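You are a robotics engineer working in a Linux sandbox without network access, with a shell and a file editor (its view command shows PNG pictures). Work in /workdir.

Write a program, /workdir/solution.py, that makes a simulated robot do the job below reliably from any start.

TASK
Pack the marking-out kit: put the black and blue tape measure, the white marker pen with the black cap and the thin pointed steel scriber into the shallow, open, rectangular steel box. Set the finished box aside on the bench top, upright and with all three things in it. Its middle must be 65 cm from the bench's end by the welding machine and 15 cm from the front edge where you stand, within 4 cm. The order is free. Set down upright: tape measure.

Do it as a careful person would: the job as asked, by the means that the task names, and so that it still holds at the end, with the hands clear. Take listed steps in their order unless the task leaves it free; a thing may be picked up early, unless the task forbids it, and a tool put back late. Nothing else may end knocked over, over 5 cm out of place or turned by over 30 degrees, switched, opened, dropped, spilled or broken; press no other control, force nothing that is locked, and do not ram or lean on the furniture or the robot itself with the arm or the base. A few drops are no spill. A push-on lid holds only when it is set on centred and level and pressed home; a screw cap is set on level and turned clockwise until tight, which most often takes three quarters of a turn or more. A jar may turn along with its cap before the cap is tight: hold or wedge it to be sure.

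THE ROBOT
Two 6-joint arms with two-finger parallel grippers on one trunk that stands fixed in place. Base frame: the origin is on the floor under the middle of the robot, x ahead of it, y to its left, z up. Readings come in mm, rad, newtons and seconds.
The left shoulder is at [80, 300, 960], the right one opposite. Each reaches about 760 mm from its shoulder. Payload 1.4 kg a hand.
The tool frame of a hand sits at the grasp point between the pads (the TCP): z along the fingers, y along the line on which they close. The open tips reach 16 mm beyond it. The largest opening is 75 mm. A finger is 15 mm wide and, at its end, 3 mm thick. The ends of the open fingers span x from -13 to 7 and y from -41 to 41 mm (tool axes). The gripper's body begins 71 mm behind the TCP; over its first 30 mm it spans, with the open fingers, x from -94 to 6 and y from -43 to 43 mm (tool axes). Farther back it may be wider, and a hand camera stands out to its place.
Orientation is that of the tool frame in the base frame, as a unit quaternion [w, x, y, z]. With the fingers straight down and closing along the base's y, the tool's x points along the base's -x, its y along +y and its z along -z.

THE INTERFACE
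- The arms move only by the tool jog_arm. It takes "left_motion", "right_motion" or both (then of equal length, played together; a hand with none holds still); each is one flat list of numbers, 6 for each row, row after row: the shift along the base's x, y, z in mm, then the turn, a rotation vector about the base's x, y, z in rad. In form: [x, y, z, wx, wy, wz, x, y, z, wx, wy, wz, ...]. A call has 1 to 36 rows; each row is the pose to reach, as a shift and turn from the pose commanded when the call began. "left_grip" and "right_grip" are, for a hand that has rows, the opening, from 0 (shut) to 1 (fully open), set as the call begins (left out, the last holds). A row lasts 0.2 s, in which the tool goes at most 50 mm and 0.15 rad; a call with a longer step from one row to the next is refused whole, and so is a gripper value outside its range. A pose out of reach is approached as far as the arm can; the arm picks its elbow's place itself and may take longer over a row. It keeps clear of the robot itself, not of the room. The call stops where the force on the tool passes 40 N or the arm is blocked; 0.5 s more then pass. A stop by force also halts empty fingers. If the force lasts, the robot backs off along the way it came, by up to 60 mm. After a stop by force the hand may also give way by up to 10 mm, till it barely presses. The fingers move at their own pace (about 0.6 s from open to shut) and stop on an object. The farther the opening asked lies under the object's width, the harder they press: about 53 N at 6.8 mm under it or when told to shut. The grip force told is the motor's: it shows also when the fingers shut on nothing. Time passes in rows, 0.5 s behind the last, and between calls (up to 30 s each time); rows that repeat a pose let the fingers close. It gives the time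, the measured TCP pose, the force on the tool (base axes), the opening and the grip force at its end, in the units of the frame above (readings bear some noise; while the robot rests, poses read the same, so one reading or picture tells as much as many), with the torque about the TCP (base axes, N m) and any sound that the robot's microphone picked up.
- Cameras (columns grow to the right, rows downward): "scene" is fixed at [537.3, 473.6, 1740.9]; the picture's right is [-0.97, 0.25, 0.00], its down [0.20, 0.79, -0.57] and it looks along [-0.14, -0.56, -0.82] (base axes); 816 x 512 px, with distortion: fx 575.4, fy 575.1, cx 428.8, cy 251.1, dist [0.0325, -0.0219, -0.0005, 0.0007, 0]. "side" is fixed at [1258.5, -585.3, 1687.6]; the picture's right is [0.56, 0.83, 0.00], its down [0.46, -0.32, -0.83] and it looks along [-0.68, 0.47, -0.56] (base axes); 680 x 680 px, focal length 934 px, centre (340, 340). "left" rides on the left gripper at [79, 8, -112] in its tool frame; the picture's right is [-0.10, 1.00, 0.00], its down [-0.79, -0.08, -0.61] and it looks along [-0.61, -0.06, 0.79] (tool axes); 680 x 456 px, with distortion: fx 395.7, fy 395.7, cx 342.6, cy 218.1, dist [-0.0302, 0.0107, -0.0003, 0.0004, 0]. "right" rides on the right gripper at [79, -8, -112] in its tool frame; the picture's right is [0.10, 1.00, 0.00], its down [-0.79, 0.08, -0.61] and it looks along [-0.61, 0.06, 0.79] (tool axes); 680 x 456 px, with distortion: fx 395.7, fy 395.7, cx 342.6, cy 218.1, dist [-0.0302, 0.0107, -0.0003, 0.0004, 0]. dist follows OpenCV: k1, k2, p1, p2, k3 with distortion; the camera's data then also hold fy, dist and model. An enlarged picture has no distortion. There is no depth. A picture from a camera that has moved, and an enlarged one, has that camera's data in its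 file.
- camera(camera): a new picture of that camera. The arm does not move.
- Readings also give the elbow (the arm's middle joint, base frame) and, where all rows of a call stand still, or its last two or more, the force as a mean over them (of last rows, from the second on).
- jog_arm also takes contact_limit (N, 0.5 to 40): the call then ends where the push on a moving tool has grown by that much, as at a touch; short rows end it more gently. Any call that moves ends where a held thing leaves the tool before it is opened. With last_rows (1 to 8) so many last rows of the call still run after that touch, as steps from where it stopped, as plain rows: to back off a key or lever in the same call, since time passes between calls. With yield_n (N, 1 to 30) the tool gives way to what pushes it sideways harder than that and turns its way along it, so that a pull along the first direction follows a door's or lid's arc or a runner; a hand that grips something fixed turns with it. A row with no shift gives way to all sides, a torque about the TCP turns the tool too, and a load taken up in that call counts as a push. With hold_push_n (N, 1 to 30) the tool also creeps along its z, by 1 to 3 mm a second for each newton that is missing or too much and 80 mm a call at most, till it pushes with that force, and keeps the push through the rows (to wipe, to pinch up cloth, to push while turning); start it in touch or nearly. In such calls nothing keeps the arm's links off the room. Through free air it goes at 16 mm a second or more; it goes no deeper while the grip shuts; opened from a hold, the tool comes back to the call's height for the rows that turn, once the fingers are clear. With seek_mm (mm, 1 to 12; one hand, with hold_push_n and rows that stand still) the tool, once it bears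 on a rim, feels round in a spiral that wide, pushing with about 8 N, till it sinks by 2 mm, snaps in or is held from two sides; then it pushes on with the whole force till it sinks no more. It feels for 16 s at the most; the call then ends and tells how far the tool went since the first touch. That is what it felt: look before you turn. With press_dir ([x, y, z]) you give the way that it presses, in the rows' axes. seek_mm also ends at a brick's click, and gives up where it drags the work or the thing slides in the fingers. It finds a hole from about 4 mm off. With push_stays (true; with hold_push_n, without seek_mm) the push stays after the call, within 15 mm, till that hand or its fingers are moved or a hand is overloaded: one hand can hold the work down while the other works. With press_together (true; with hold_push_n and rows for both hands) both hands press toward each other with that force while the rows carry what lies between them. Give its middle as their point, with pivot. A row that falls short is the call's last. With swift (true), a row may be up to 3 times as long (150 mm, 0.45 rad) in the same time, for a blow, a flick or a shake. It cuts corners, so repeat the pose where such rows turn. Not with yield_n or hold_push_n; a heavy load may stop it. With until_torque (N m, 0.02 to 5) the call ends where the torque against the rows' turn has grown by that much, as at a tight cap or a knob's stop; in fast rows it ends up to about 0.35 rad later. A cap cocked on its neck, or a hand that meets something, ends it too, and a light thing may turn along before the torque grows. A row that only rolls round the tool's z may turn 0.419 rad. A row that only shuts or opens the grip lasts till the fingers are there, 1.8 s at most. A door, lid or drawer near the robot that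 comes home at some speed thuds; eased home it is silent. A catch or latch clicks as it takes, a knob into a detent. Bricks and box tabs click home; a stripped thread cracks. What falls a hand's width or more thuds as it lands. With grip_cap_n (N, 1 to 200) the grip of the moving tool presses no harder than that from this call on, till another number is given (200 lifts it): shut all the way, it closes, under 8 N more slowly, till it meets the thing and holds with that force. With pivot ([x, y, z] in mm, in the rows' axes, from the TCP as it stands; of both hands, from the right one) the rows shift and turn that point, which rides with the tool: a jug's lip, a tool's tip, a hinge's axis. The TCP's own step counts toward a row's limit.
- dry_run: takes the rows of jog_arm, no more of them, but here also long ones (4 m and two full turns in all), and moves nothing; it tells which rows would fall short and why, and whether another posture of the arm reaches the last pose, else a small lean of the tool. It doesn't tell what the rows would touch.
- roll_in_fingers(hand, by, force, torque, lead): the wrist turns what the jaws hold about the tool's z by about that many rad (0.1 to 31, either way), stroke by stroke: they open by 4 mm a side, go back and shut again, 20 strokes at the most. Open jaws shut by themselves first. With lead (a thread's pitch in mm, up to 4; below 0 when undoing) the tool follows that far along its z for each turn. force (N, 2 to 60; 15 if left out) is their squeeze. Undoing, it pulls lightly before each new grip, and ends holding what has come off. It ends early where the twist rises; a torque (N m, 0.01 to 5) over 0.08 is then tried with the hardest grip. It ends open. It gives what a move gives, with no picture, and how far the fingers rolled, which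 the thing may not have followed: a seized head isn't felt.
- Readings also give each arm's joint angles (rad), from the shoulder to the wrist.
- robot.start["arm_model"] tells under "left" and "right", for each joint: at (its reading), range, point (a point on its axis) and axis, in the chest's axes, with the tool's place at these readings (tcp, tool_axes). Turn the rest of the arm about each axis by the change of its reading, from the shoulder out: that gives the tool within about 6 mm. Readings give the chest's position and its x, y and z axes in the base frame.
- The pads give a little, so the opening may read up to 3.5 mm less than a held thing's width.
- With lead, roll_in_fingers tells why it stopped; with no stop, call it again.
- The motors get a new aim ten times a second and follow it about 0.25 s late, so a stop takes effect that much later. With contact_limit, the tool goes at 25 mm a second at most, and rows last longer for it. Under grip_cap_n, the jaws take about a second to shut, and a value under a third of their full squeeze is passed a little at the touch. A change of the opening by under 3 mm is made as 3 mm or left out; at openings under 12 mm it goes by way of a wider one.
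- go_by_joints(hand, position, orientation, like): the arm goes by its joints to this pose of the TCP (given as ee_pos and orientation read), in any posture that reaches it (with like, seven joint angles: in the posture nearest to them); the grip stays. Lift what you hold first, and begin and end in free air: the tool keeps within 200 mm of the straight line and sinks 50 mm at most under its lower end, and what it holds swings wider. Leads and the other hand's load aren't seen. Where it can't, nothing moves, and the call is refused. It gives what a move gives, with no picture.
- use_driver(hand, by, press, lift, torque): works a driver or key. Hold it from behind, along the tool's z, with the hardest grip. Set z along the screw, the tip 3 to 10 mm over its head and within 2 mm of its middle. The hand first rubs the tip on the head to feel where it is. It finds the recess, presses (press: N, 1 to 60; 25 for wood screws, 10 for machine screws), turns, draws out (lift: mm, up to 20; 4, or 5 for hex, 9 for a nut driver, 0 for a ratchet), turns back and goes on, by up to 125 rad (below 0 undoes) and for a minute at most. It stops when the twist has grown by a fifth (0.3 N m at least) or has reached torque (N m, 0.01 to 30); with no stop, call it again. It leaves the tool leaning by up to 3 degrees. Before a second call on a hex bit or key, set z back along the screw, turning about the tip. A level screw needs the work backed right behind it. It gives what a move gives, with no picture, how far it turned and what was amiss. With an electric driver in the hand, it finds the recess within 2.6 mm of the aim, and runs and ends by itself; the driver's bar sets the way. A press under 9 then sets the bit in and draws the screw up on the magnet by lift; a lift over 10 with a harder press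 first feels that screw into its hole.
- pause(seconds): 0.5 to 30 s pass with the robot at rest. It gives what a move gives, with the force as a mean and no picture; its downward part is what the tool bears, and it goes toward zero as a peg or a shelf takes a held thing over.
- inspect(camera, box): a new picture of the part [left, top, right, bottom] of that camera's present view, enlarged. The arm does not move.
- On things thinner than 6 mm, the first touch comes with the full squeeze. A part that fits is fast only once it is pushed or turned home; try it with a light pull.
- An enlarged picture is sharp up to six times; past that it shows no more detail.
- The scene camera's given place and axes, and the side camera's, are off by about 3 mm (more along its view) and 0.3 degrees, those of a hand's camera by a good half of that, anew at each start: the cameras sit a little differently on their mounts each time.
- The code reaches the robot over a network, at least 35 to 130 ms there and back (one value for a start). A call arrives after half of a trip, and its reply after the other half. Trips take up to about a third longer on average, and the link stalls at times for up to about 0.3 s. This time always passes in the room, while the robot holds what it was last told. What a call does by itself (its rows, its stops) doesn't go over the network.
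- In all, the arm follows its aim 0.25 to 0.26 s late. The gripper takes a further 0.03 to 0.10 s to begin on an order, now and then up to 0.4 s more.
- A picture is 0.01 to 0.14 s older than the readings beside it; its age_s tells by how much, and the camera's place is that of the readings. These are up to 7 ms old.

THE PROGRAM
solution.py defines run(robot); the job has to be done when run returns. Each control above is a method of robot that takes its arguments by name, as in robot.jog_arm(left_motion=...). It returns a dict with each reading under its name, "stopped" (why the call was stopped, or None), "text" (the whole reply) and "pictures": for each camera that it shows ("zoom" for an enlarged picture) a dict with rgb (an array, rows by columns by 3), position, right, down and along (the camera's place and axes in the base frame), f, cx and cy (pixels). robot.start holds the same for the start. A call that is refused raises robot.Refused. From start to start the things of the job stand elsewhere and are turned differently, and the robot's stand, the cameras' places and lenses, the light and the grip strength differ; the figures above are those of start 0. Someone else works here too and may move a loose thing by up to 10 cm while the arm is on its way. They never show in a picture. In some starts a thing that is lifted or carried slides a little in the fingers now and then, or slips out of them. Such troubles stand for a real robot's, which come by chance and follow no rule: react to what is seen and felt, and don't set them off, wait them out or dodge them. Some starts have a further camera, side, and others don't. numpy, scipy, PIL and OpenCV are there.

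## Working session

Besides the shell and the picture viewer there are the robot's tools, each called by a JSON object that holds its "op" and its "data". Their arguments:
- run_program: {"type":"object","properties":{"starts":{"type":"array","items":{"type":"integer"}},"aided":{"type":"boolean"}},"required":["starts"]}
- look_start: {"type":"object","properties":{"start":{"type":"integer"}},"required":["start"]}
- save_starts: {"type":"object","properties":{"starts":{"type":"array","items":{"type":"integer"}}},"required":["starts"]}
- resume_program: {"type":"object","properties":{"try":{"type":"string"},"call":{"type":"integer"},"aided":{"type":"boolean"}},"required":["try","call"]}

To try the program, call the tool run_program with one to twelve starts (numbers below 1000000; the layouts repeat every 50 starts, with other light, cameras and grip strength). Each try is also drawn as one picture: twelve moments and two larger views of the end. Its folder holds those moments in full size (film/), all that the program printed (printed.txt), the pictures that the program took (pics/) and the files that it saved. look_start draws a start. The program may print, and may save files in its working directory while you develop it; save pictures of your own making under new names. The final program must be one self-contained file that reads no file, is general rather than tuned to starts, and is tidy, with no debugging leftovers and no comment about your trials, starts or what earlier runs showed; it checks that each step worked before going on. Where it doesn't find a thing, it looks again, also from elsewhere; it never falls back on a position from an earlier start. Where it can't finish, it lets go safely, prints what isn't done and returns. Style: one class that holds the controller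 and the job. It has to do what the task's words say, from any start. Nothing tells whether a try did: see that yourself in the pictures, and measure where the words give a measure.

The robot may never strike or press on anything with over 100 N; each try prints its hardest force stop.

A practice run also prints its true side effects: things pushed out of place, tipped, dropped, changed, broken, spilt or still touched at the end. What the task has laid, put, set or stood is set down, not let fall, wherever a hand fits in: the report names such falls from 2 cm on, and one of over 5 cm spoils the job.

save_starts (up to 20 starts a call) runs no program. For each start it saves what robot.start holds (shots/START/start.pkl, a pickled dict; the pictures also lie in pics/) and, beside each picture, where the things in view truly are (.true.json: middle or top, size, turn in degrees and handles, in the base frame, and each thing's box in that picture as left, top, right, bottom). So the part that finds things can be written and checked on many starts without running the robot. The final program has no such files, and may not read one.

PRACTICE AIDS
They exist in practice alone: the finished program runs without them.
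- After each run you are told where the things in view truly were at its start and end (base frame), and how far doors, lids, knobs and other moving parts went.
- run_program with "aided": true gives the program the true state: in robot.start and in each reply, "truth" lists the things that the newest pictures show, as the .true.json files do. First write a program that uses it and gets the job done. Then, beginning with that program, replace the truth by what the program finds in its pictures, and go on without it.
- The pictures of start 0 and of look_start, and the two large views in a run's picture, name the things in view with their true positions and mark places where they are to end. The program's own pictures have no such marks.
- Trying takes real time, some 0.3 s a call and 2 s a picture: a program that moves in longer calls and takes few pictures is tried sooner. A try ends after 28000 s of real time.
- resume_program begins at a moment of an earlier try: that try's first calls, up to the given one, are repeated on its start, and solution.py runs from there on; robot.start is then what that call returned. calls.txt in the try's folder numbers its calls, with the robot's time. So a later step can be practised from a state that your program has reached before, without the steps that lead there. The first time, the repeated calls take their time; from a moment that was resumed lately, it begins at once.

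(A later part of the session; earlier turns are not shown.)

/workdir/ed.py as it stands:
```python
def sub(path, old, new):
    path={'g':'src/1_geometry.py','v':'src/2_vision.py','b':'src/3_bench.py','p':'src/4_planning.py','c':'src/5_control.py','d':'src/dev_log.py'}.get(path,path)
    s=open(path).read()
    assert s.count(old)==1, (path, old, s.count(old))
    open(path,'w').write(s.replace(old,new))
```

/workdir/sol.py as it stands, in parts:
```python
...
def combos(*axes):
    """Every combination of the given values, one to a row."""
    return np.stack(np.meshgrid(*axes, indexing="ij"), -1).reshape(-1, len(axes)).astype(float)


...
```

View /workdir/v/a.png

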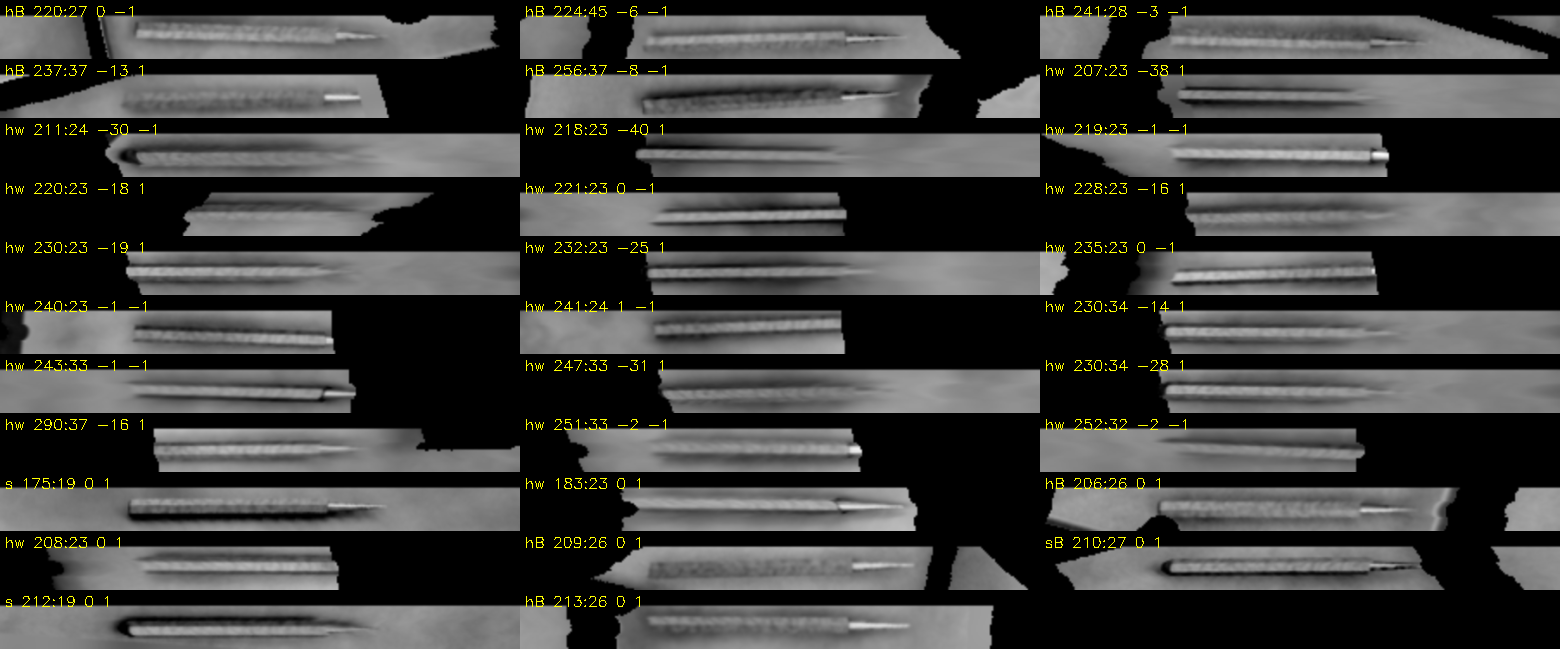

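```bash
cd /workdir; wc -l src/*.py; cat build.sh dev.sh; grep -n "def end_to_end" -A60 src/2_vision.py
```

```text
  157 src/1_geometry.py
  271 src/2_vision.py
  103 src/3_bench.py
  265 src/4_planning.py
  578 src/5_control.py
   31 src/dev_collect.py
   62 src/dev_log.py
   20 src/dev_moved.py
   15 src/dev_slide.py
   21 src/dev_touch.py
 1523 total
#!/bin/bash
cd /workdir; cat src/[1-9]_*.py > sol.py
#!/bin/bash
cd /workdir; ./build.sh; cat sol.py src/dev_log.py > solution.py; python3 -c "import solution"
230:def end_to_end(view, place):
231-    """The scriber's place on the line of a fit: where a handle and a point, each of one profile, explain the most."""
232-    stations, middle = np.arange(-115.0, 116), np.r_[place[:2], BENCH + 6]
233-    spots = rod_spots(view, middle[None], level(place[2:]), 4.5, stations, np.arange(-12.0, 13))
234-    values = look_up(layer(view, view.light, 0.5, middle), spots)[0]
235-    ridges = np.nan_to_num(np.clip(values[:, 3:-3] - (values[:, :-6] + values[:, 6:]) / 2, -0.3, 0.3))
236-    shift, way = combos(np.arange(-40, 41), (1, -1)).T
237-    own = (stations - shift[:, None]) * way[:, None]
238-    parts = [(own > low) & (own < high) for low, high in ((-75, 42), (42, 72))]
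239-    best = sum(((part @ ridges) ** 2).sum(1) / part.sum(1) for part in parts).argmax()
240-    return np.r_[(middle + shift[best] * level(place[2]))[:2], place[2] + np.pi * (way[best] < 0)]
241-
242-
243-def refined(view, name, place):
244-    """The score and the place of the best fit close to a place."""
245-    fit = fitter(view, name, STEPS[name][3] / 2, place)
246-    for scale, count in ((0.35, 4), (0.3, 2), (0.2, 2), (0.1, 2)):
247-        nudges = combos(*[np.arange(-count, count + 1)] * 3) * STEPS[name][:3] * scale
248-        places = placed(place[None], nudges)[0] + [0, 0, place[2]]
249-        scores = fit(places)
250-        place = places[scores.argmax()]
251-    return float(scores.max()), end_to_end(view, place) if name == "scriber" else place
252-
253-
254-def search(view, name, middle, radius, depths):
255-    """The best-fitting places on the bench within the radius of the middle, as (score, place), the best first."""
256-    along, across, swing, blur = STEPS[name]
257-    lattice = combos(np.arange(-radius // along, radius // along + 1) * along,
258-                     np.arange(-radius // across, radius // across + 1) * across, [0.0])
259-    lattice = lattice[length(lattice) <= radius]
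260-    coarse, found = fitter(view, name, blur, middle), [np.array([[*middle[:2], 0, -9]])]
261-    for yaw in np.arange(0, np.pi if name in ("box", "tape") else 2 * np.pi, swing):
262-        places = placed(np.array([[*middle[:2], yaw]]), lattice)[0] + [0, 0, yaw]
263-        places = places[(places[:, 0] > depths[0]) & (places[:, 0] < depths[1])]
264-        if len(places):
265-            found.append(np.c_[places, coarse(places)])
266-    found, results = np.vstack(found), []
267-    for _ in range(8):
268-        place = found[found[:, 3].argmax(), :3]
269-        found[(length(found[:, :2] - place[:2]) < 3 * along) & (np.abs(wrap(found[:, 2] - place[2])) < 3 * swing), 3] = -9
270-        results.append(refined(view, name, place))
271-    return sorted(results, key=lambda result: -result[0])
```

```bash
cd /workdir; cat eve2.py; cat ed.py
```

```text
from eve import *
def mkv(cut=42,tip=72,pen=0.0,least=1,three=False):
    def g(values):
        ridges = np.clip(values[:, 3:-3] - (values[:, :-6] + values[:, 6:]) / 2, -0.3, 0.3)
        seen=np.isfinite(ridges).mean(1); ridges=np.nan_to_num(ridges)
        shift, way = combos(np.arange(-40, 41), (1, -1)).T
        own = (stations - shift[:, None]) * way[:, None]
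        parts = [(own > low) & (own < high) for low, high in (((-75, cut), (cut, tip)) if not three else ((-75,-35),(-35,5),(5,cut),(cut,tip)))]
        e=sum(((part @ ridges) ** 2).sum(1) / np.maximum(part@seen,least) for part in parts)
        best = (e*(1-pen*(np.abs(shift)/40+.5*(way<0)))).argmax()
        return shift[best],way[best]
    return g
for kw in ({},dict(least=10),dict(least=10,pen=.02),dict(least=10,pen=.05),dict(least=10,cut=40,tip=68,pen=.02)):
    print(kw); test(mkv(**kw))
test(mkv(least=10,pen=.02),24)
def sub(path, old, new):
    path={'g':'src/1_geometry.py','v':'src/2_vision.py','b':'src/3_bench.py','p':'src/4_planning.py','c':'src/5_control.py','d':'src/dev_log.py'}.get(path,path)
    s=open(path).read()
    assert s.count(old)==1, (path, old, s.count(old))
    open(path,'w').write(s.replace(old,new))
```

```bash
cd /workdir; cat > /tmp/e.py <<'EOF'
from ed import sub
sub('v','''    ridges = np.nan_to_num(np.clip(values[:, 3:-3] - (values[:, :-6] + values[:, 6:]) / 2, -0.3, 0.3))
    shift, way = combos(np.arange(-40, 41), (1, -1)).T
    own = (stations - shift[:, None]) * way[:, None]
    parts = [(own > low) & (own < high) for low, high in ((-75, 42), (42, 72))]
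    best = sum(((part @ ridges) ** 2).sum(1) / part.sum(1) for part in parts).argmax()
''','''    ridges = np.clip(values[:, 3:-3] - (values[:, :-6] + values[:, 6:]) / 2, -0.3, 0.3)
    seen, ridges = np.isfinite(ridges).mean(1), np.nan_to_num(ridges)
    shift, way = combos(np.arange(-40, 41), (1, -1)).T
    own = (stations - shift[:, None]) * way[:, None]
    parts = [(own > low) & (own < high) for low, high in ((-75, 40), (40, 68))]
    explained = sum(((part @ ridges) ** 2).sum(1) / np.maximum(part @ seen, 10) for part in parts)
    best = (explained * (1 - np.abs(shift) / 800 - (way < 0) / 40)).argmax()
''')
EOF
cp -r src src_bak5; PYTHONPATH=. python3 /tmp/e.py; ./dev.sh; cat sol.py | sed -n 1,430p
```

```text
"""Packs the marking-out kit into the steel box and sets the box aside on the bench.

Lengths are in mm, angles in rad, all in the robot's base frame. A place on the bench is
(x, y, yaw); a pose of a hand is its grasp point and its rotation matrix.
"""
from types import SimpleNamespace

import cv2
import numpy as np
from scipy.optimize import least_squares
from scipy.spatial.transform import Rotation

# The job and its things.
FROM_END, FROM_FRONT, TOLERANCE = 650.0, 150.0, 40.0
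BENCH, BOX_FLOOR, WALL = 900.0, 903.0, 2.5
FREE_DEPTH = 350.0  # farther from the front edge the bench is taken up by the welder's work
ORDER = ("scriber", "marker", "tape")
SIZE = {"box": (240.0, 135.0, 30.0), "tape": (72.0, 32.0, 66.0), "fallen tape": (66.0, 68.0, 32.0),
        "marker": (135.0, 19.0, 18.0), "scriber": (150.0, 10.0, 10.0)}

# The arms: base yaw, shoulder, elbow, wrist pitch, wrist sway and roll.
SIDE = {"left": 1.0, "right": -1.0}
OTHER = {"left": "right", "right": "left"}
UPPER_ARM, FOREARM, KINK, WRIST = 264.0, 252.2, 0.240, 74.0
WRIST_IN_TOOL = np.array([-44.0, 0.0, -166.3])
JOINT_LOW = np.array([-1.9, -0.9, 0.48, -1.536, -1.536, -2.059])
JOINT_HIGH = np.array([1.9, 1.9, 2.9, 1.536, 1.536, 2.059])
WIDEST = 75.0
UP = np.array([0.0, 0.0, 1.0])


# ---------------------------------------------------------------- geometry

def turn(vector):
    return Rotation.from_rotvec(vector).as_matrix()


def length(vectors):
    return np.linalg.norm(vectors, axis=-1)


def unit(vectors):
    return vectors / length(vectors)[..., None]


def level(yaw):
    """The horizontal unit vector with this heading."""
    return np.stack([np.cos(yaw), np.sin(yaw), np.zeros_like(yaw)], -1)


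def wrap(angle, period=2 * np.pi):
    return (angle + period / 2) % period - period / 2


def combos(*axes):
    """Every combination of the given values, one to a row."""
    return np.stack(np.meshgrid(*axes, indexing="ij"), -1).reshape(-1, len(axes)).astype(float)


def placed(places, points):
    """Points given in a thing's own frame, for each of the places: (places, points, 3)."""
    cos, sin = np.cos(places[:, 2:]), np.sin(places[:, 2:])
    x, y, z = points.T
    return np.stack([places[:, :1] + cos * x - sin * y, places[:, 1:2] + sin * x + cos * y, z + 0 * cos], -1)


def within(place, points):
    """The x and y of points in the frame of a place."""
    cos, sin = np.cos(place[2]), np.sin(place[2])
    x, y = points[..., 0] - place[0], points[..., 1] - place[1]
    return cos * x + sin * y, cos * y - sin * x


def forms_of(name):
    """The names of the ways in which a thing may stand or lie."""
    return ("tape", "fallen tape") if name.endswith("tape") else (name,)


def in_base(balls, point, frame):
    """Balls (x, y, z, radius) of the tool frame, at a pose of the tool."""
    return np.c_[point + balls[:, :3] @ frame.T, balls[:, 3]]


def nearer_hand(place):
    return "left" if place[1] > 0 else "right"


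def shoulder_of(hand):
    return np.array([60.0, 300.0 * SIDE[hand], 960.0])


def joints_for(hand, point, frame):
    """Joint angles for tool poses. Out of reach, the elbow comes out straight."""
    wrist = point + frame @ WRIST_IN_TOOL - shoulder_of(hand)
    yaw = np.arctan2(wrist[..., 1], wrist[..., 0])
    out, z = level(yaw), frame[..., 2]
    pitch = np.arctan2((z * out).sum(-1), z[..., 2]) % (2 * np.pi)
    sway = np.arcsin(np.clip((z * np.cross(UP, out)).sum(-1), -1, 1))
    far = length(wrist[..., :2]) - 20.0 - WRIST * np.sin(pitch)
    high = wrist[..., 2] - WRIST * np.cos(pitch)
    bend = np.arccos(np.clip((far ** 2 + high ** 2 - UPPER_ARM ** 2 - FOREARM ** 2) / (2 * UPPER_ARM * FOREARM), -1, 1))
    shoulder = np.arctan2(far, high) - np.arctan2(FOREARM * np.sin(bend), UPPER_ARM + FOREARM * np.cos(bend))
    unrolled = np.cos(pitch)[..., None] * out - np.sin(pitch)[..., None] * UP
    roll = np.arctan2(-(unrolled * frame[..., 1]).sum(-1), (unrolled * frame[..., 0]).sum(-1))
    return np.stack([yaw, shoulder, bend + KINK, pitch - shoulder - bend - KINK, sway, roll], -1)


def chain_for(hand, joints):
    """The shoulder, elbow, wrist pitch axis and wrist middle, and the tool's frame."""
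    shoulder, elbow, wrist, sway, roll = (joints[..., k, None] for k in range(1, 6))
    out, pitch = level(joints[..., 0]), shoulder + elbow + wrist

    def ray(angle):
        return np.sin(angle) * out + np.cos(angle) * UP

    links = [shoulder_of(hand) + 20.0 * out, UPPER_ARM * ray(shoulder),
             FOREARM * ray(shoulder + elbow - KINK), WRIST * ray(pitch)]
    z = np.cos(sway) * ray(pitch) + np.sin(sway) * np.cross(UP, out)
    unrolled = ray(pitch + np.pi / 2)
    x = np.cos(roll) * unrolled + np.sin(roll) * np.cross(z, unrolled)
    return np.cumsum(links, axis=0), np.stack([x, np.cross(z, x), z], -1)


def pose_for(hand, joints):
    chain, frame = chain_for(hand, joints)
    return chain[-1] - frame @ WRIST_IN_TOOL, frame


def aimed(heading, tilt, lean):
    """Tool frames: fingers down, swung toward the heading by tilt, then sideways by lean."""
    angles = np.stack(np.broadcast_arrays(heading, lean, -tilt), -1)
    return Rotation.from_euler("ZXY", angles).as_matrix() * np.array([-1.0, 1.0, -1.0])


def hand_balls(hand, opening):
    """The fingers, the gripper's body and its camera as balls (x, y, z, radius) in the tool frame."""
    balls = []
    for z in (13.0, 7.0, 0.0, -8.0, -17.0, -27.0, -38.0, -50.0, -63.0):
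        thick = np.interp(-z, (-16, 0, 24, 50), (3, 5, 12, 21))
        back = np.interp(-z, (-16, 0, 24, 50, 60), (-7, -14, -32, -60, -94))
        radius = max(3.0, 0.55 * thick)
        for x in np.linspace(back + radius, 7 - radius, int((7 - back) / (radius + 6)) + 1):
            balls += [(x, side * (opening + thick) / 2, z, radius) for side in (1, -1)]
    balls += [(x, y, -78.0, 18.0) for x in (-76, -44, -10) for y in (-30, -10, 10, 30)]
    balls += [(-44.0, 0.0, z, 36.0) for z in (-110, -140, -170)]
    balls += [(x, 8 * SIDE[hand], -124.0, 8.0) for x in (10, 35, 60)]
    return np.array(balls + [(85.0, 8 * SIDE[hand], -120.0, 15.0)])


def arm_balls(hand, joints, opening):
    """The whole arm as balls in the base frame."""
    chain = chain_for(hand, joints)[0]
    links = [(chain[0] - 80 * UP, chain[0]), *zip(chain, chain[1:])]
    motor = chain[3] + 50 * np.cross(chain[3] - chain[2], np.cross(UP, level(joints[0]))) / WRIST
    middles = np.vstack([np.linspace(a, b, 7) for a, b in links] + [motor])
    return np.vstack([np.c_[middles, np.full(len(middles), 56.0)], in_base(hand_balls(hand, opening), *pose_for(hand, joints))])


# ---------------------------------------------------------------- views

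def view_of(picture):
    """A picture without distortion, with what it takes to look up base-frame points in it."""
    lens = np.array([[picture["f"], 0, picture["cx"] - 0.5],
                     [0, picture.get("fy", picture["f"]), picture["cy"] - 0.5], [0, 0, 1]])
    rgb = np.ascontiguousarray(picture["rgb"]).astype(np.float32)
    if picture.get("dist") is not None:
        maps = cv2.initUndistortRectifyMap(lens, np.asarray(picture["dist"], float), None, lens, rgb.shape[1::-1], cv2.CV_32FC1)
        rgb = cv2.remap(rgb, *maps, cv2.INTER_LINEAR, borderMode=cv2.BORDER_REPLICATE)
    colour = np.log(rgb + 8)
    return SimpleNamespace(
        eye=np.array(picture["position"], float), axes=np.array([picture[k] for k in ("right", "down", "along")], float),
        lens=lens, colour=colour, light=np.log(rgb.mean(2) + 8), blue=colour[..., 2] - colour[..., :2].mean(2),
        hidden=np.pad(np.zeros(np.subtract(rgb.shape[:2], 12), np.uint8), 6, constant_values=1))


def altered(view, **fields):
    return SimpleNamespace(**{**vars(view), **fields})


def pixels(view, points):
    """Where points show in the picture; those behind the camera fall far outside it."""
    seen = (np.asarray(points) - view.eye).astype(np.float32) @ (view.lens @ view.axes).T.astype(np.float32)
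    return np.where(seen[..., 2:] > 5, seen[..., :2] / np.maximum(seen[..., 2:], 5), np.float32(-9999))


def behind_balls(view, balls, margin):
    """The view with what these balls cover marked as hidden."""
    hidden = view.hidden.copy()
    depth = (balls[:, :3] - view.eye) @ view.axes[2]
    for spot, radius, away in zip(pixels(view, balls[:, :3]), balls[:, 3] + margin, depth):
        if away > radius + 10 and np.abs(spot).max() < 5000:
            cv2.circle(hidden, (int(spot[0]), int(spot[1])), int(view.lens[0, 0] * radius / away) + 1, 1, -1)
    return altered(view, hidden=hidden)


def behind_blocks(view, blocks, margin):
    """The view with what these blocks (x, y, yaw, half length, half width, top) cover marked as hidden."""
    hidden = view.hidden.copy()
    for block in blocks:
        long, wide = block[3] + margin, block[4] + margin
        outline = combos(np.linspace(-long, long, 13), np.linspace(-wide, wide, 5), (BENCH, block[5] + margin / 2))
        spots = pixels(view, placed(np.array([block[:3]]), outline)[0])
        spots = spots[np.abs(spots).max(1) < 5000]
        if len(spots) > 2:
            cv2.fillConvexPoly(hidden, cv2.convexHull(spots.astype(np.int32)), 1)
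    return altered(view, hidden=hidden)


def painted_over(view, block):
    """The view with the shade of what lies round a block spread over it."""
    seen = (behind_blocks(view, [block], 2).hidden == 0).astype(np.float32)
    sigma = 8 * view.lens[0, 0] * max(-view.axes[2, 2], 0.5) / (view.eye[2] - BENCH)
    spread = cv2.GaussianBlur(view.light * seen, (0, 0), sigma) / (cv2.GaussianBlur(seen, (0, 0), sigma) + 1e-6)
    return altered(view, light=np.where(seen > 0, view.light, spread))


def layer(view, image, blur, near):
    """An image of the view, blurred by so many mm at the given point, NaN where it is hidden."""
    sigma = max(0.5, blur * view.lens[0, 0] / length(near - view.eye))
    image = cv2.GaussianBlur(image, (0, 0), sigma)
    image[view.hidden > 0] = np.nan
    return image


def look_up(image, spots):
    """The image's values at pixel positions of any shape, NaN outside it."""
    flat = spots.reshape(-1, 2).astype(np.float32)
    rows = np.pad(flat, ((0, -len(flat) % 2048), (0, 0))).reshape(-1, 2048, 2)
    values = cv2.remap(image, rows, None, cv2.INTER_LINEAR, borderValue=(np.nan,) * 4)
    return values.reshape((-1,) + image.shape[2:])[:len(flat)].reshape(spots.shape[:-1] + image.shape[2:])


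def shown(view, points):
    """The share of the points that are in the picture and not hidden."""
    return float((look_up(view.hidden.astype(np.float32), pixels(view, points)) < 0.5).mean())


def mean_seen(values, axis=-1, least=1):
    """The mean of the values that aren't hidden; with fewer than least, the rest count as zero."""
    seen = np.isfinite(values)
    return np.where(seen, values, 0).sum(axis) / np.maximum(seen.sum(axis), least)


def leaning(evidence, scale):
    """Evidence for or against, brought to between -1 and 1."""
    return evidence / (np.abs(evidence) + scale)


def likeness(values, pattern):
    """Correlation of each row with the pattern, lowered where its contrast is weak or it is mostly hidden."""
    pattern = np.where(np.isfinite(values), pattern.astype(np.float32), np.nan)
    values, pattern = values - mean_seen(values)[:, None], pattern - mean_seen(pattern)[:, None]
    both, spread = mean_seen(values * pattern), mean_seen(pattern ** 2) + 1e-6
    share = np.minimum(1, np.isfinite(values).mean(1) / 0.6)
    return both / np.sqrt(spread * mean_seen(values ** 2) + 1e-9) * np.clip(both / spread / 0.5, 0, 1) * share


# ---------------------------------------------------------------- how well a thing fits at a place

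def rod_spots(view, middles, axes, radius, stations, offsets):
    """Pixels on and beside rods: (rods, stations along the axis, offsets across it, 2)."""
    across = unit(np.cross(axes, middles - view.eye))
    facing = np.cross(axes, across)
    ring = offsets[:, None] * across[:, None] + np.sqrt(np.maximum(radius ** 2 - offsets ** 2, 0))[:, None] * facing[:, None]
    spine = middles[:, None] + stations[:, None] * axes[:, None]
    return pixels(view, spine.astype(np.float32)[:, :, None] + ring.astype(np.float32)[:, None])


def marker_fit(view, light, middles, axes):
    """A black plug, a white barrel and a glossy black cap, with sharp steps between them and the same ground all round."""
    stations = np.array([-75.0, -64, -54, -42, -26, -10, 4, 15, 25, 35, 48, 62, 75])
    offsets = np.array([-14.0, -11, -7, -3, 3, 7, 11, 14])
    shade = np.where((stations < -59) | (stations > 20), -0.9, 0.6) * (np.abs(stations) < 68)
    pattern = shade[:, None] * (np.abs(offsets) < 9)
    values = look_up(light, rod_spots(view, middles, axes, 9.0, stations, offsets))
    body, sides = values[..., 2:6], values[..., [0, 1, 6, 7]]
    barrel = mean_seen(leaning(body[:, 2:8, 1:3].min(2) - sides[:, 2:8].max(2), 0.06), least=3)
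    cap = mean_seen(leaning(sides[:, 8:12, [0, 3]].min(2) - body[:, 8:12].min(2), 0.15), least=2)
    steps = mean_seen(mean_seen(leaning(body[:, [2, 7]] - body[:, [1, 8]], 0.2)), least=1)
    return 0.4 * likeness(values.reshape(len(values), -1), pattern.ravel()) + 0.35 * np.minimum(barrel, cap) + 0.35 * steps


def scriber_fit(view, light, middles, axes):
    """The same narrow profile, light or dark, all along the handle and not beyond, and a bright point at its end."""
    stations = np.array([-92.0, -81, 83, 94, -71, -60, -47, -34, -20, -6, 8, 22, 36])
    values = look_up(light, rod_spots(view, middles, axes, 4.5, stations, np.arange(-3, 4) * 3.3))
    ridges = np.clip(values[..., 1:-1] - (values[..., :-2] + values[..., 2:]) / 2, -0.3, 0.3) * np.float32([0.5, 1, 1, 1, 0.5])
    strength = (ridges[:, 4:] * unit(mean_seen(ridges[:, 4:], 1) + 1e-6)[:, None]).sum(-1)
    usual = mean_seen(strength, least=6)
    uneven = mean_seen(np.abs(strength - usual[:, None]))
    beyond = np.maximum(mean_seen(length(ridges[:, :2])), mean_seen(length(ridges[:, 2:4])))
    lopsided = np.abs(mean_seen(values[:, 4:, 0] - values[:, 4:, -1]))
    handle = usual - uneven - 0.7 * beyond - 0.25 * np.maximum(lopsided - 0.2, 0)

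    ends = np.array([-70.0, -62, -54, 27, 35, 45, 54, 62, 70])
    values = look_up(light, rod_spots(view, middles, axes, 1.0, ends, np.array([-15.0, -7, -4.5, -1.3, 1.3, 4.5, 7, 15])))
    bright = np.maximum(values[:, 5:, 3], values[:, 5:, 4]) - np.maximum(values[:, 5:, 2], values[:, 5:, 5])
    shadow = np.maximum(values[..., 0], values[..., 7]) - values[..., 1:7].min(2)
    taper = mean_seen(shadow[:, :5]) - mean_seen(shadow[:, 5:])
    taper *= np.isfinite(shadow[:, 5:]).any(1)
    point = mean_seen(np.clip(bright, -0.3, 0.3), least=2)
    return 0.6 * leaning(handle, 0.07) + 0.2 * leaning(point, 0.05) + 0.2 * leaning(taper, 0.08)


def box_fit(view, light, places):
    """Edges that run evenly along the four sides of the rim and of the floor, with the walls' faces darker than the rim."""
    long, wide = SIZE["box"][0] / 2 - 1, SIZE["box"][1] / 2 - 1
    steps = np.linspace(-1, 1, 8)
    sides = [[(t * (long - 14), s * (wide + d)) for t in steps for d in (-3, 0, 3)] for s in (1, -1)]
    sides += [[(s * (long + d), t * (wide - 14)) for t in steps for d in (-3, 0, 3)] for s in (1, -1)]
    flat = np.reshape(sides, (-1, 2))
    probes = np.vstack([np.c_[flat, np.full(len(flat), z)] for z in (BENCH + SIZE["box"][2], BENCH + 1.5)])
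    rim, foot = look_up(light, pixels(view, placed(places, probes))).reshape(-1, 2, 4, 8, 3).swapaxes(0, 1)
    rises = np.array([rim[..., 1] - rim[..., 0], rim[..., 1] - rim[..., 2], foot[..., 0] - foot[..., 2]])
    inner, outer, step = mean_seen(leaning(rises, 0.06))
    x, y = within(places.T, view.eye)
    outside = np.c_[y - wide, -y - wide, x - long, -x - long] / (view.eye[2] - BENCH)
    edge = np.where(outside < -0.2, inner, np.abs(inner)) + np.where(outside > 0.2, outer, np.abs(outer))
    fits = 0.42 * np.minimum(edge + 0.5 * np.minimum(inner, outer).clip(0), 1.9) + 0.35 * np.where(outside < -0.4, step, np.abs(step))
    seen = np.minimum(1, np.isfinite(rim).all(-1).sum(-1) / 3.5)
    cornered = np.minimum(seen[:, :2].max(1), seen[:, 2:].max(1))
    return cornered * (0.5 * (seen * fits + 0.55 * (1 - seen)).mean(1) + 0.5 * (fits + 1 - seen).min(1).clip(0, 0.9))


def tape_fit(view, strange, blue, middles, frames):
    """A D-shaped case, dark or blue within its outline, with a blue disc on its side and a blue button on its rim."""
    def circle(degrees, radius, y):
        angles = np.radians(degrees)
        return np.c_[radius * np.cos(angles), np.full(len(angles), y), radius * np.sin(angles)]

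    toward = np.einsum("nij,ni->nj", frames, unit(view.eye - middles))
    toward, side = np.where(np.arange(3) == 1, np.abs(toward), toward), np.where(np.arange(3) == 1, np.sign(toward), 1)

    def spots(points):
        return pixels(view, middles[:, None] + (points * side[:, None]) @ frames.transpose(0, 2, 1))

    corners = [circle(np.arange(0, 181, 20), 33.5, y) for y in (-15.5, 15.5)] + [circle(np.arange(0, 360, 30), 26, 18.5)]
    corners = spots(np.vstack([*corners, combos((-34.5, 34.5), (-15.5, 15.5), [-32.5])]))
    ways = np.linspace(0, 2 * np.pi, 24, endpoint=False)
    outline = np.take_along_axis(corners, (corners @ level(ways)[:, :2].T).argmax(1)[..., None], 1)
    pieces = np.roll(outline, -1, 1) - outline
    along = outline[:, :, None] + np.array([0.17, 0.5, 0.83])[:, None] * pieces[:, :, None]
    step = (2.2 * view.lens[0, 0] / length(middles - view.eye))[:, None, None, None] * level(ways + np.pi / 24)[:, None, :2]
    jumps = np.clip((look_up(strange, along - step) - look_up(strange, along + step)) / 0.45, -1, 1)
    weights = length(pieces)[..., None] * np.isfinite(jumps)
    edges = np.nansum(jumps * weights, (1, 2)) / np.maximum(weights.sum((1, 2)), 1.8 * length(pieces).sum(1) + 1e-6)

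    disc = mean_seen(look_up(blue, spots(circle([0, 25, 52, 128, 155, 180, 205, 232, 308, 335], 24.0, 18.0))), least=4)
    button = np.nan_to_num(look_up(blue, spots(circle([45, 135], 35.0, 0.0)))).max(1)
    rim = np.vstack([circle([-20, 5, 80, 100, 175, 200], 33.5, y) for y in (-9, 0, 9)])
    rim = np.where(toward @ (rim * [1, 0, 1]).T > 5, look_up(blue, spots(rim)), np.nan)
    face = look_up(blue, spots(np.vstack([circle(np.arange(0, 360, 30), 32.0, 17.5), combos((-30, 30), [16], [-29])])))
    stray = mean_seen(rim, least=4) + mean_seen(face) * np.minimum(1, 2 * toward[:, 1])
    return 0.55 * edges + 0.45 * (np.minimum(1, 1.15 * disc + 0.2 * button) - stray)


def frames_of(name, yaws):
    """The own axes of a thing at these yaws. A fallen tape's yaw points from its round top to its flat foot."""
    return turn(np.multiply.outer(yaws, UP)) @ (np.array([(0, 0, -1.0), (-1, 0, 0), (0, 1, 0)]) if name == "fallen tape" else np.eye(3))


def fitter(view, name, blur, near):
    """The function that scores places of the named thing in this view."""
    near = np.r_[near[:2], BENCH]
    light = layer(view, view.light, blur, near)

    def middles(places):
        return np.c_[places[:, :2], np.full(len(places), (BENCH + BOX_FLOOR + SIZE[name][2]) / 2)]

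    if name == "box":
        return lambda places: box_fit(view, light, places)
    if name in ("tape", "fallen tape"):
        blue = layer(view, view.blue, blur, near)
        blue = np.clip((blue - np.median(view.blue[::8, ::8]) - 0.2) / 0.2, 0, 1)
        strange = 0.8 * blue - light
        return lambda places: tape_fit(view, strange, blue, middles(places), frames_of(name, places[:, 2]))
    fit = marker_fit if name == "marker" else scriber_fit
    return lambda places: fit(view, light, middles(places), level(places[:, 2]))


# Search steps along and across a thing and in its yaw, and the blur that goes with them.
STEPS = {"box": (6.0, 6.0, 0.07, 1.6), "tape": (5.0, 5.0, 0.17, 1.2), "fallen tape": (5.0, 5.0, 0.3, 1.2),
         "marker": (10.0, 6.0, 0.12, 1.6), "scriber": (16.0, 3.5, 0.06, 1.0)}
SURE, EXPECTED = 0.7, 0.1  # the score that a fit needs, and what it counts for that a thing was there before


def end_to_end(view, place):
    """The scriber's place on the line of a fit: where a handle and a point, each of one profile, explain the most."""
    stations, middle = np.arange(-115.0, 116), np.r_[place[:2], BENCH + 6]
    spots = rod_spots(view, middle[None], level(place[2:]), 4.5, stations, np.arange(-12.0, 13))
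    values = look_up(layer(view, view.light, 0.5, middle), spots)[0]
    ridges = np.clip(values[:, 3:-3] - (values[:, :-6] + values[:, 6:]) / 2, -0.3, 0.3)
    seen, ridges = np.isfinite(ridges).mean(1), np.nan_to_num(ridges)
    shift, way = combos(np.arange(-40, 41), (1, -1)).T
    own = (stations - shift[:, None]) * way[:, None]
    parts = [(own > low) & (own < high) for low, high in ((-75, 40), (40, 68))]
    explained = sum(((part @ ridges) ** 2).sum(1) / np.maximum(part @ seen, 10) for part in parts)
    best = (explained * (1 - np.abs(shift) / 800 - (way < 0) / 40)).argmax()
    return np.r_[(middle + shift[best] * level(place[2]))[:2], place[2] + np.pi * (way[best] < 0)]


def refined(view, name, place):
    """The score and the place of the best fit close to a place."""
    fit = fitter(view, name, STEPS[name][3] / 2, place)
    for scale, count in ((0.35, 4), (0.3, 2), (0.2, 2), (0.1, 2)):
        nudges = combos(*[np.arange(-count, count + 1)] * 3) * STEPS[name][:3] * scale
        places = placed(place[None], nudges)[0] + [0, 0, place[2]]
        scores = fit(places)
        place = places[scores.argmax()]
    return float(scores.max()), end_to_end(view, place) if name == "scriber" else place


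def search(view, name, middle, radius, depths):
    """The best-fitting places on the bench within the radius of the middle, as (score, place), the best first."""
    along, across, swing, blur = STEPS[name]
    lattice = combos(np.arange(-radius // along, radius // along + 1) * along,
                     np.arange(-radius // across, radius // across + 1) * across, [0.0])
    lattice = lattice[length(lattice) <= radius]
    coarse, found = fitter(view, name, blur, middle), [np.array([[*middle[:2], 0, -9]])]
    for yaw in np.arange(0, np.pi if name in ("box", "tape") else 2 * np.pi, swing):
        places = placed(np.array([[*middle[:2], yaw]]), lattice)[0] + [0, 0, yaw]
        places = places[(places[:, 0] > depths[0]) & (places[:, 0] < depths[1])]
        if len(places):
            found.append(np.c_[places, coarse(places)])
    found, results = np.vstack(found), []
    for _ in range(8):
        place = found[found[:, 3].argmax(), :3]
        found[(length(found[:, :2] - place[:2]) < 3 * along) & (np.abs(wrap(found[:, 2] - place[2])) < 3 * swing), 3] = -9
        results.append(refined(view, name, place))
    return sorted(results, key=lambda result: -result[0])
```

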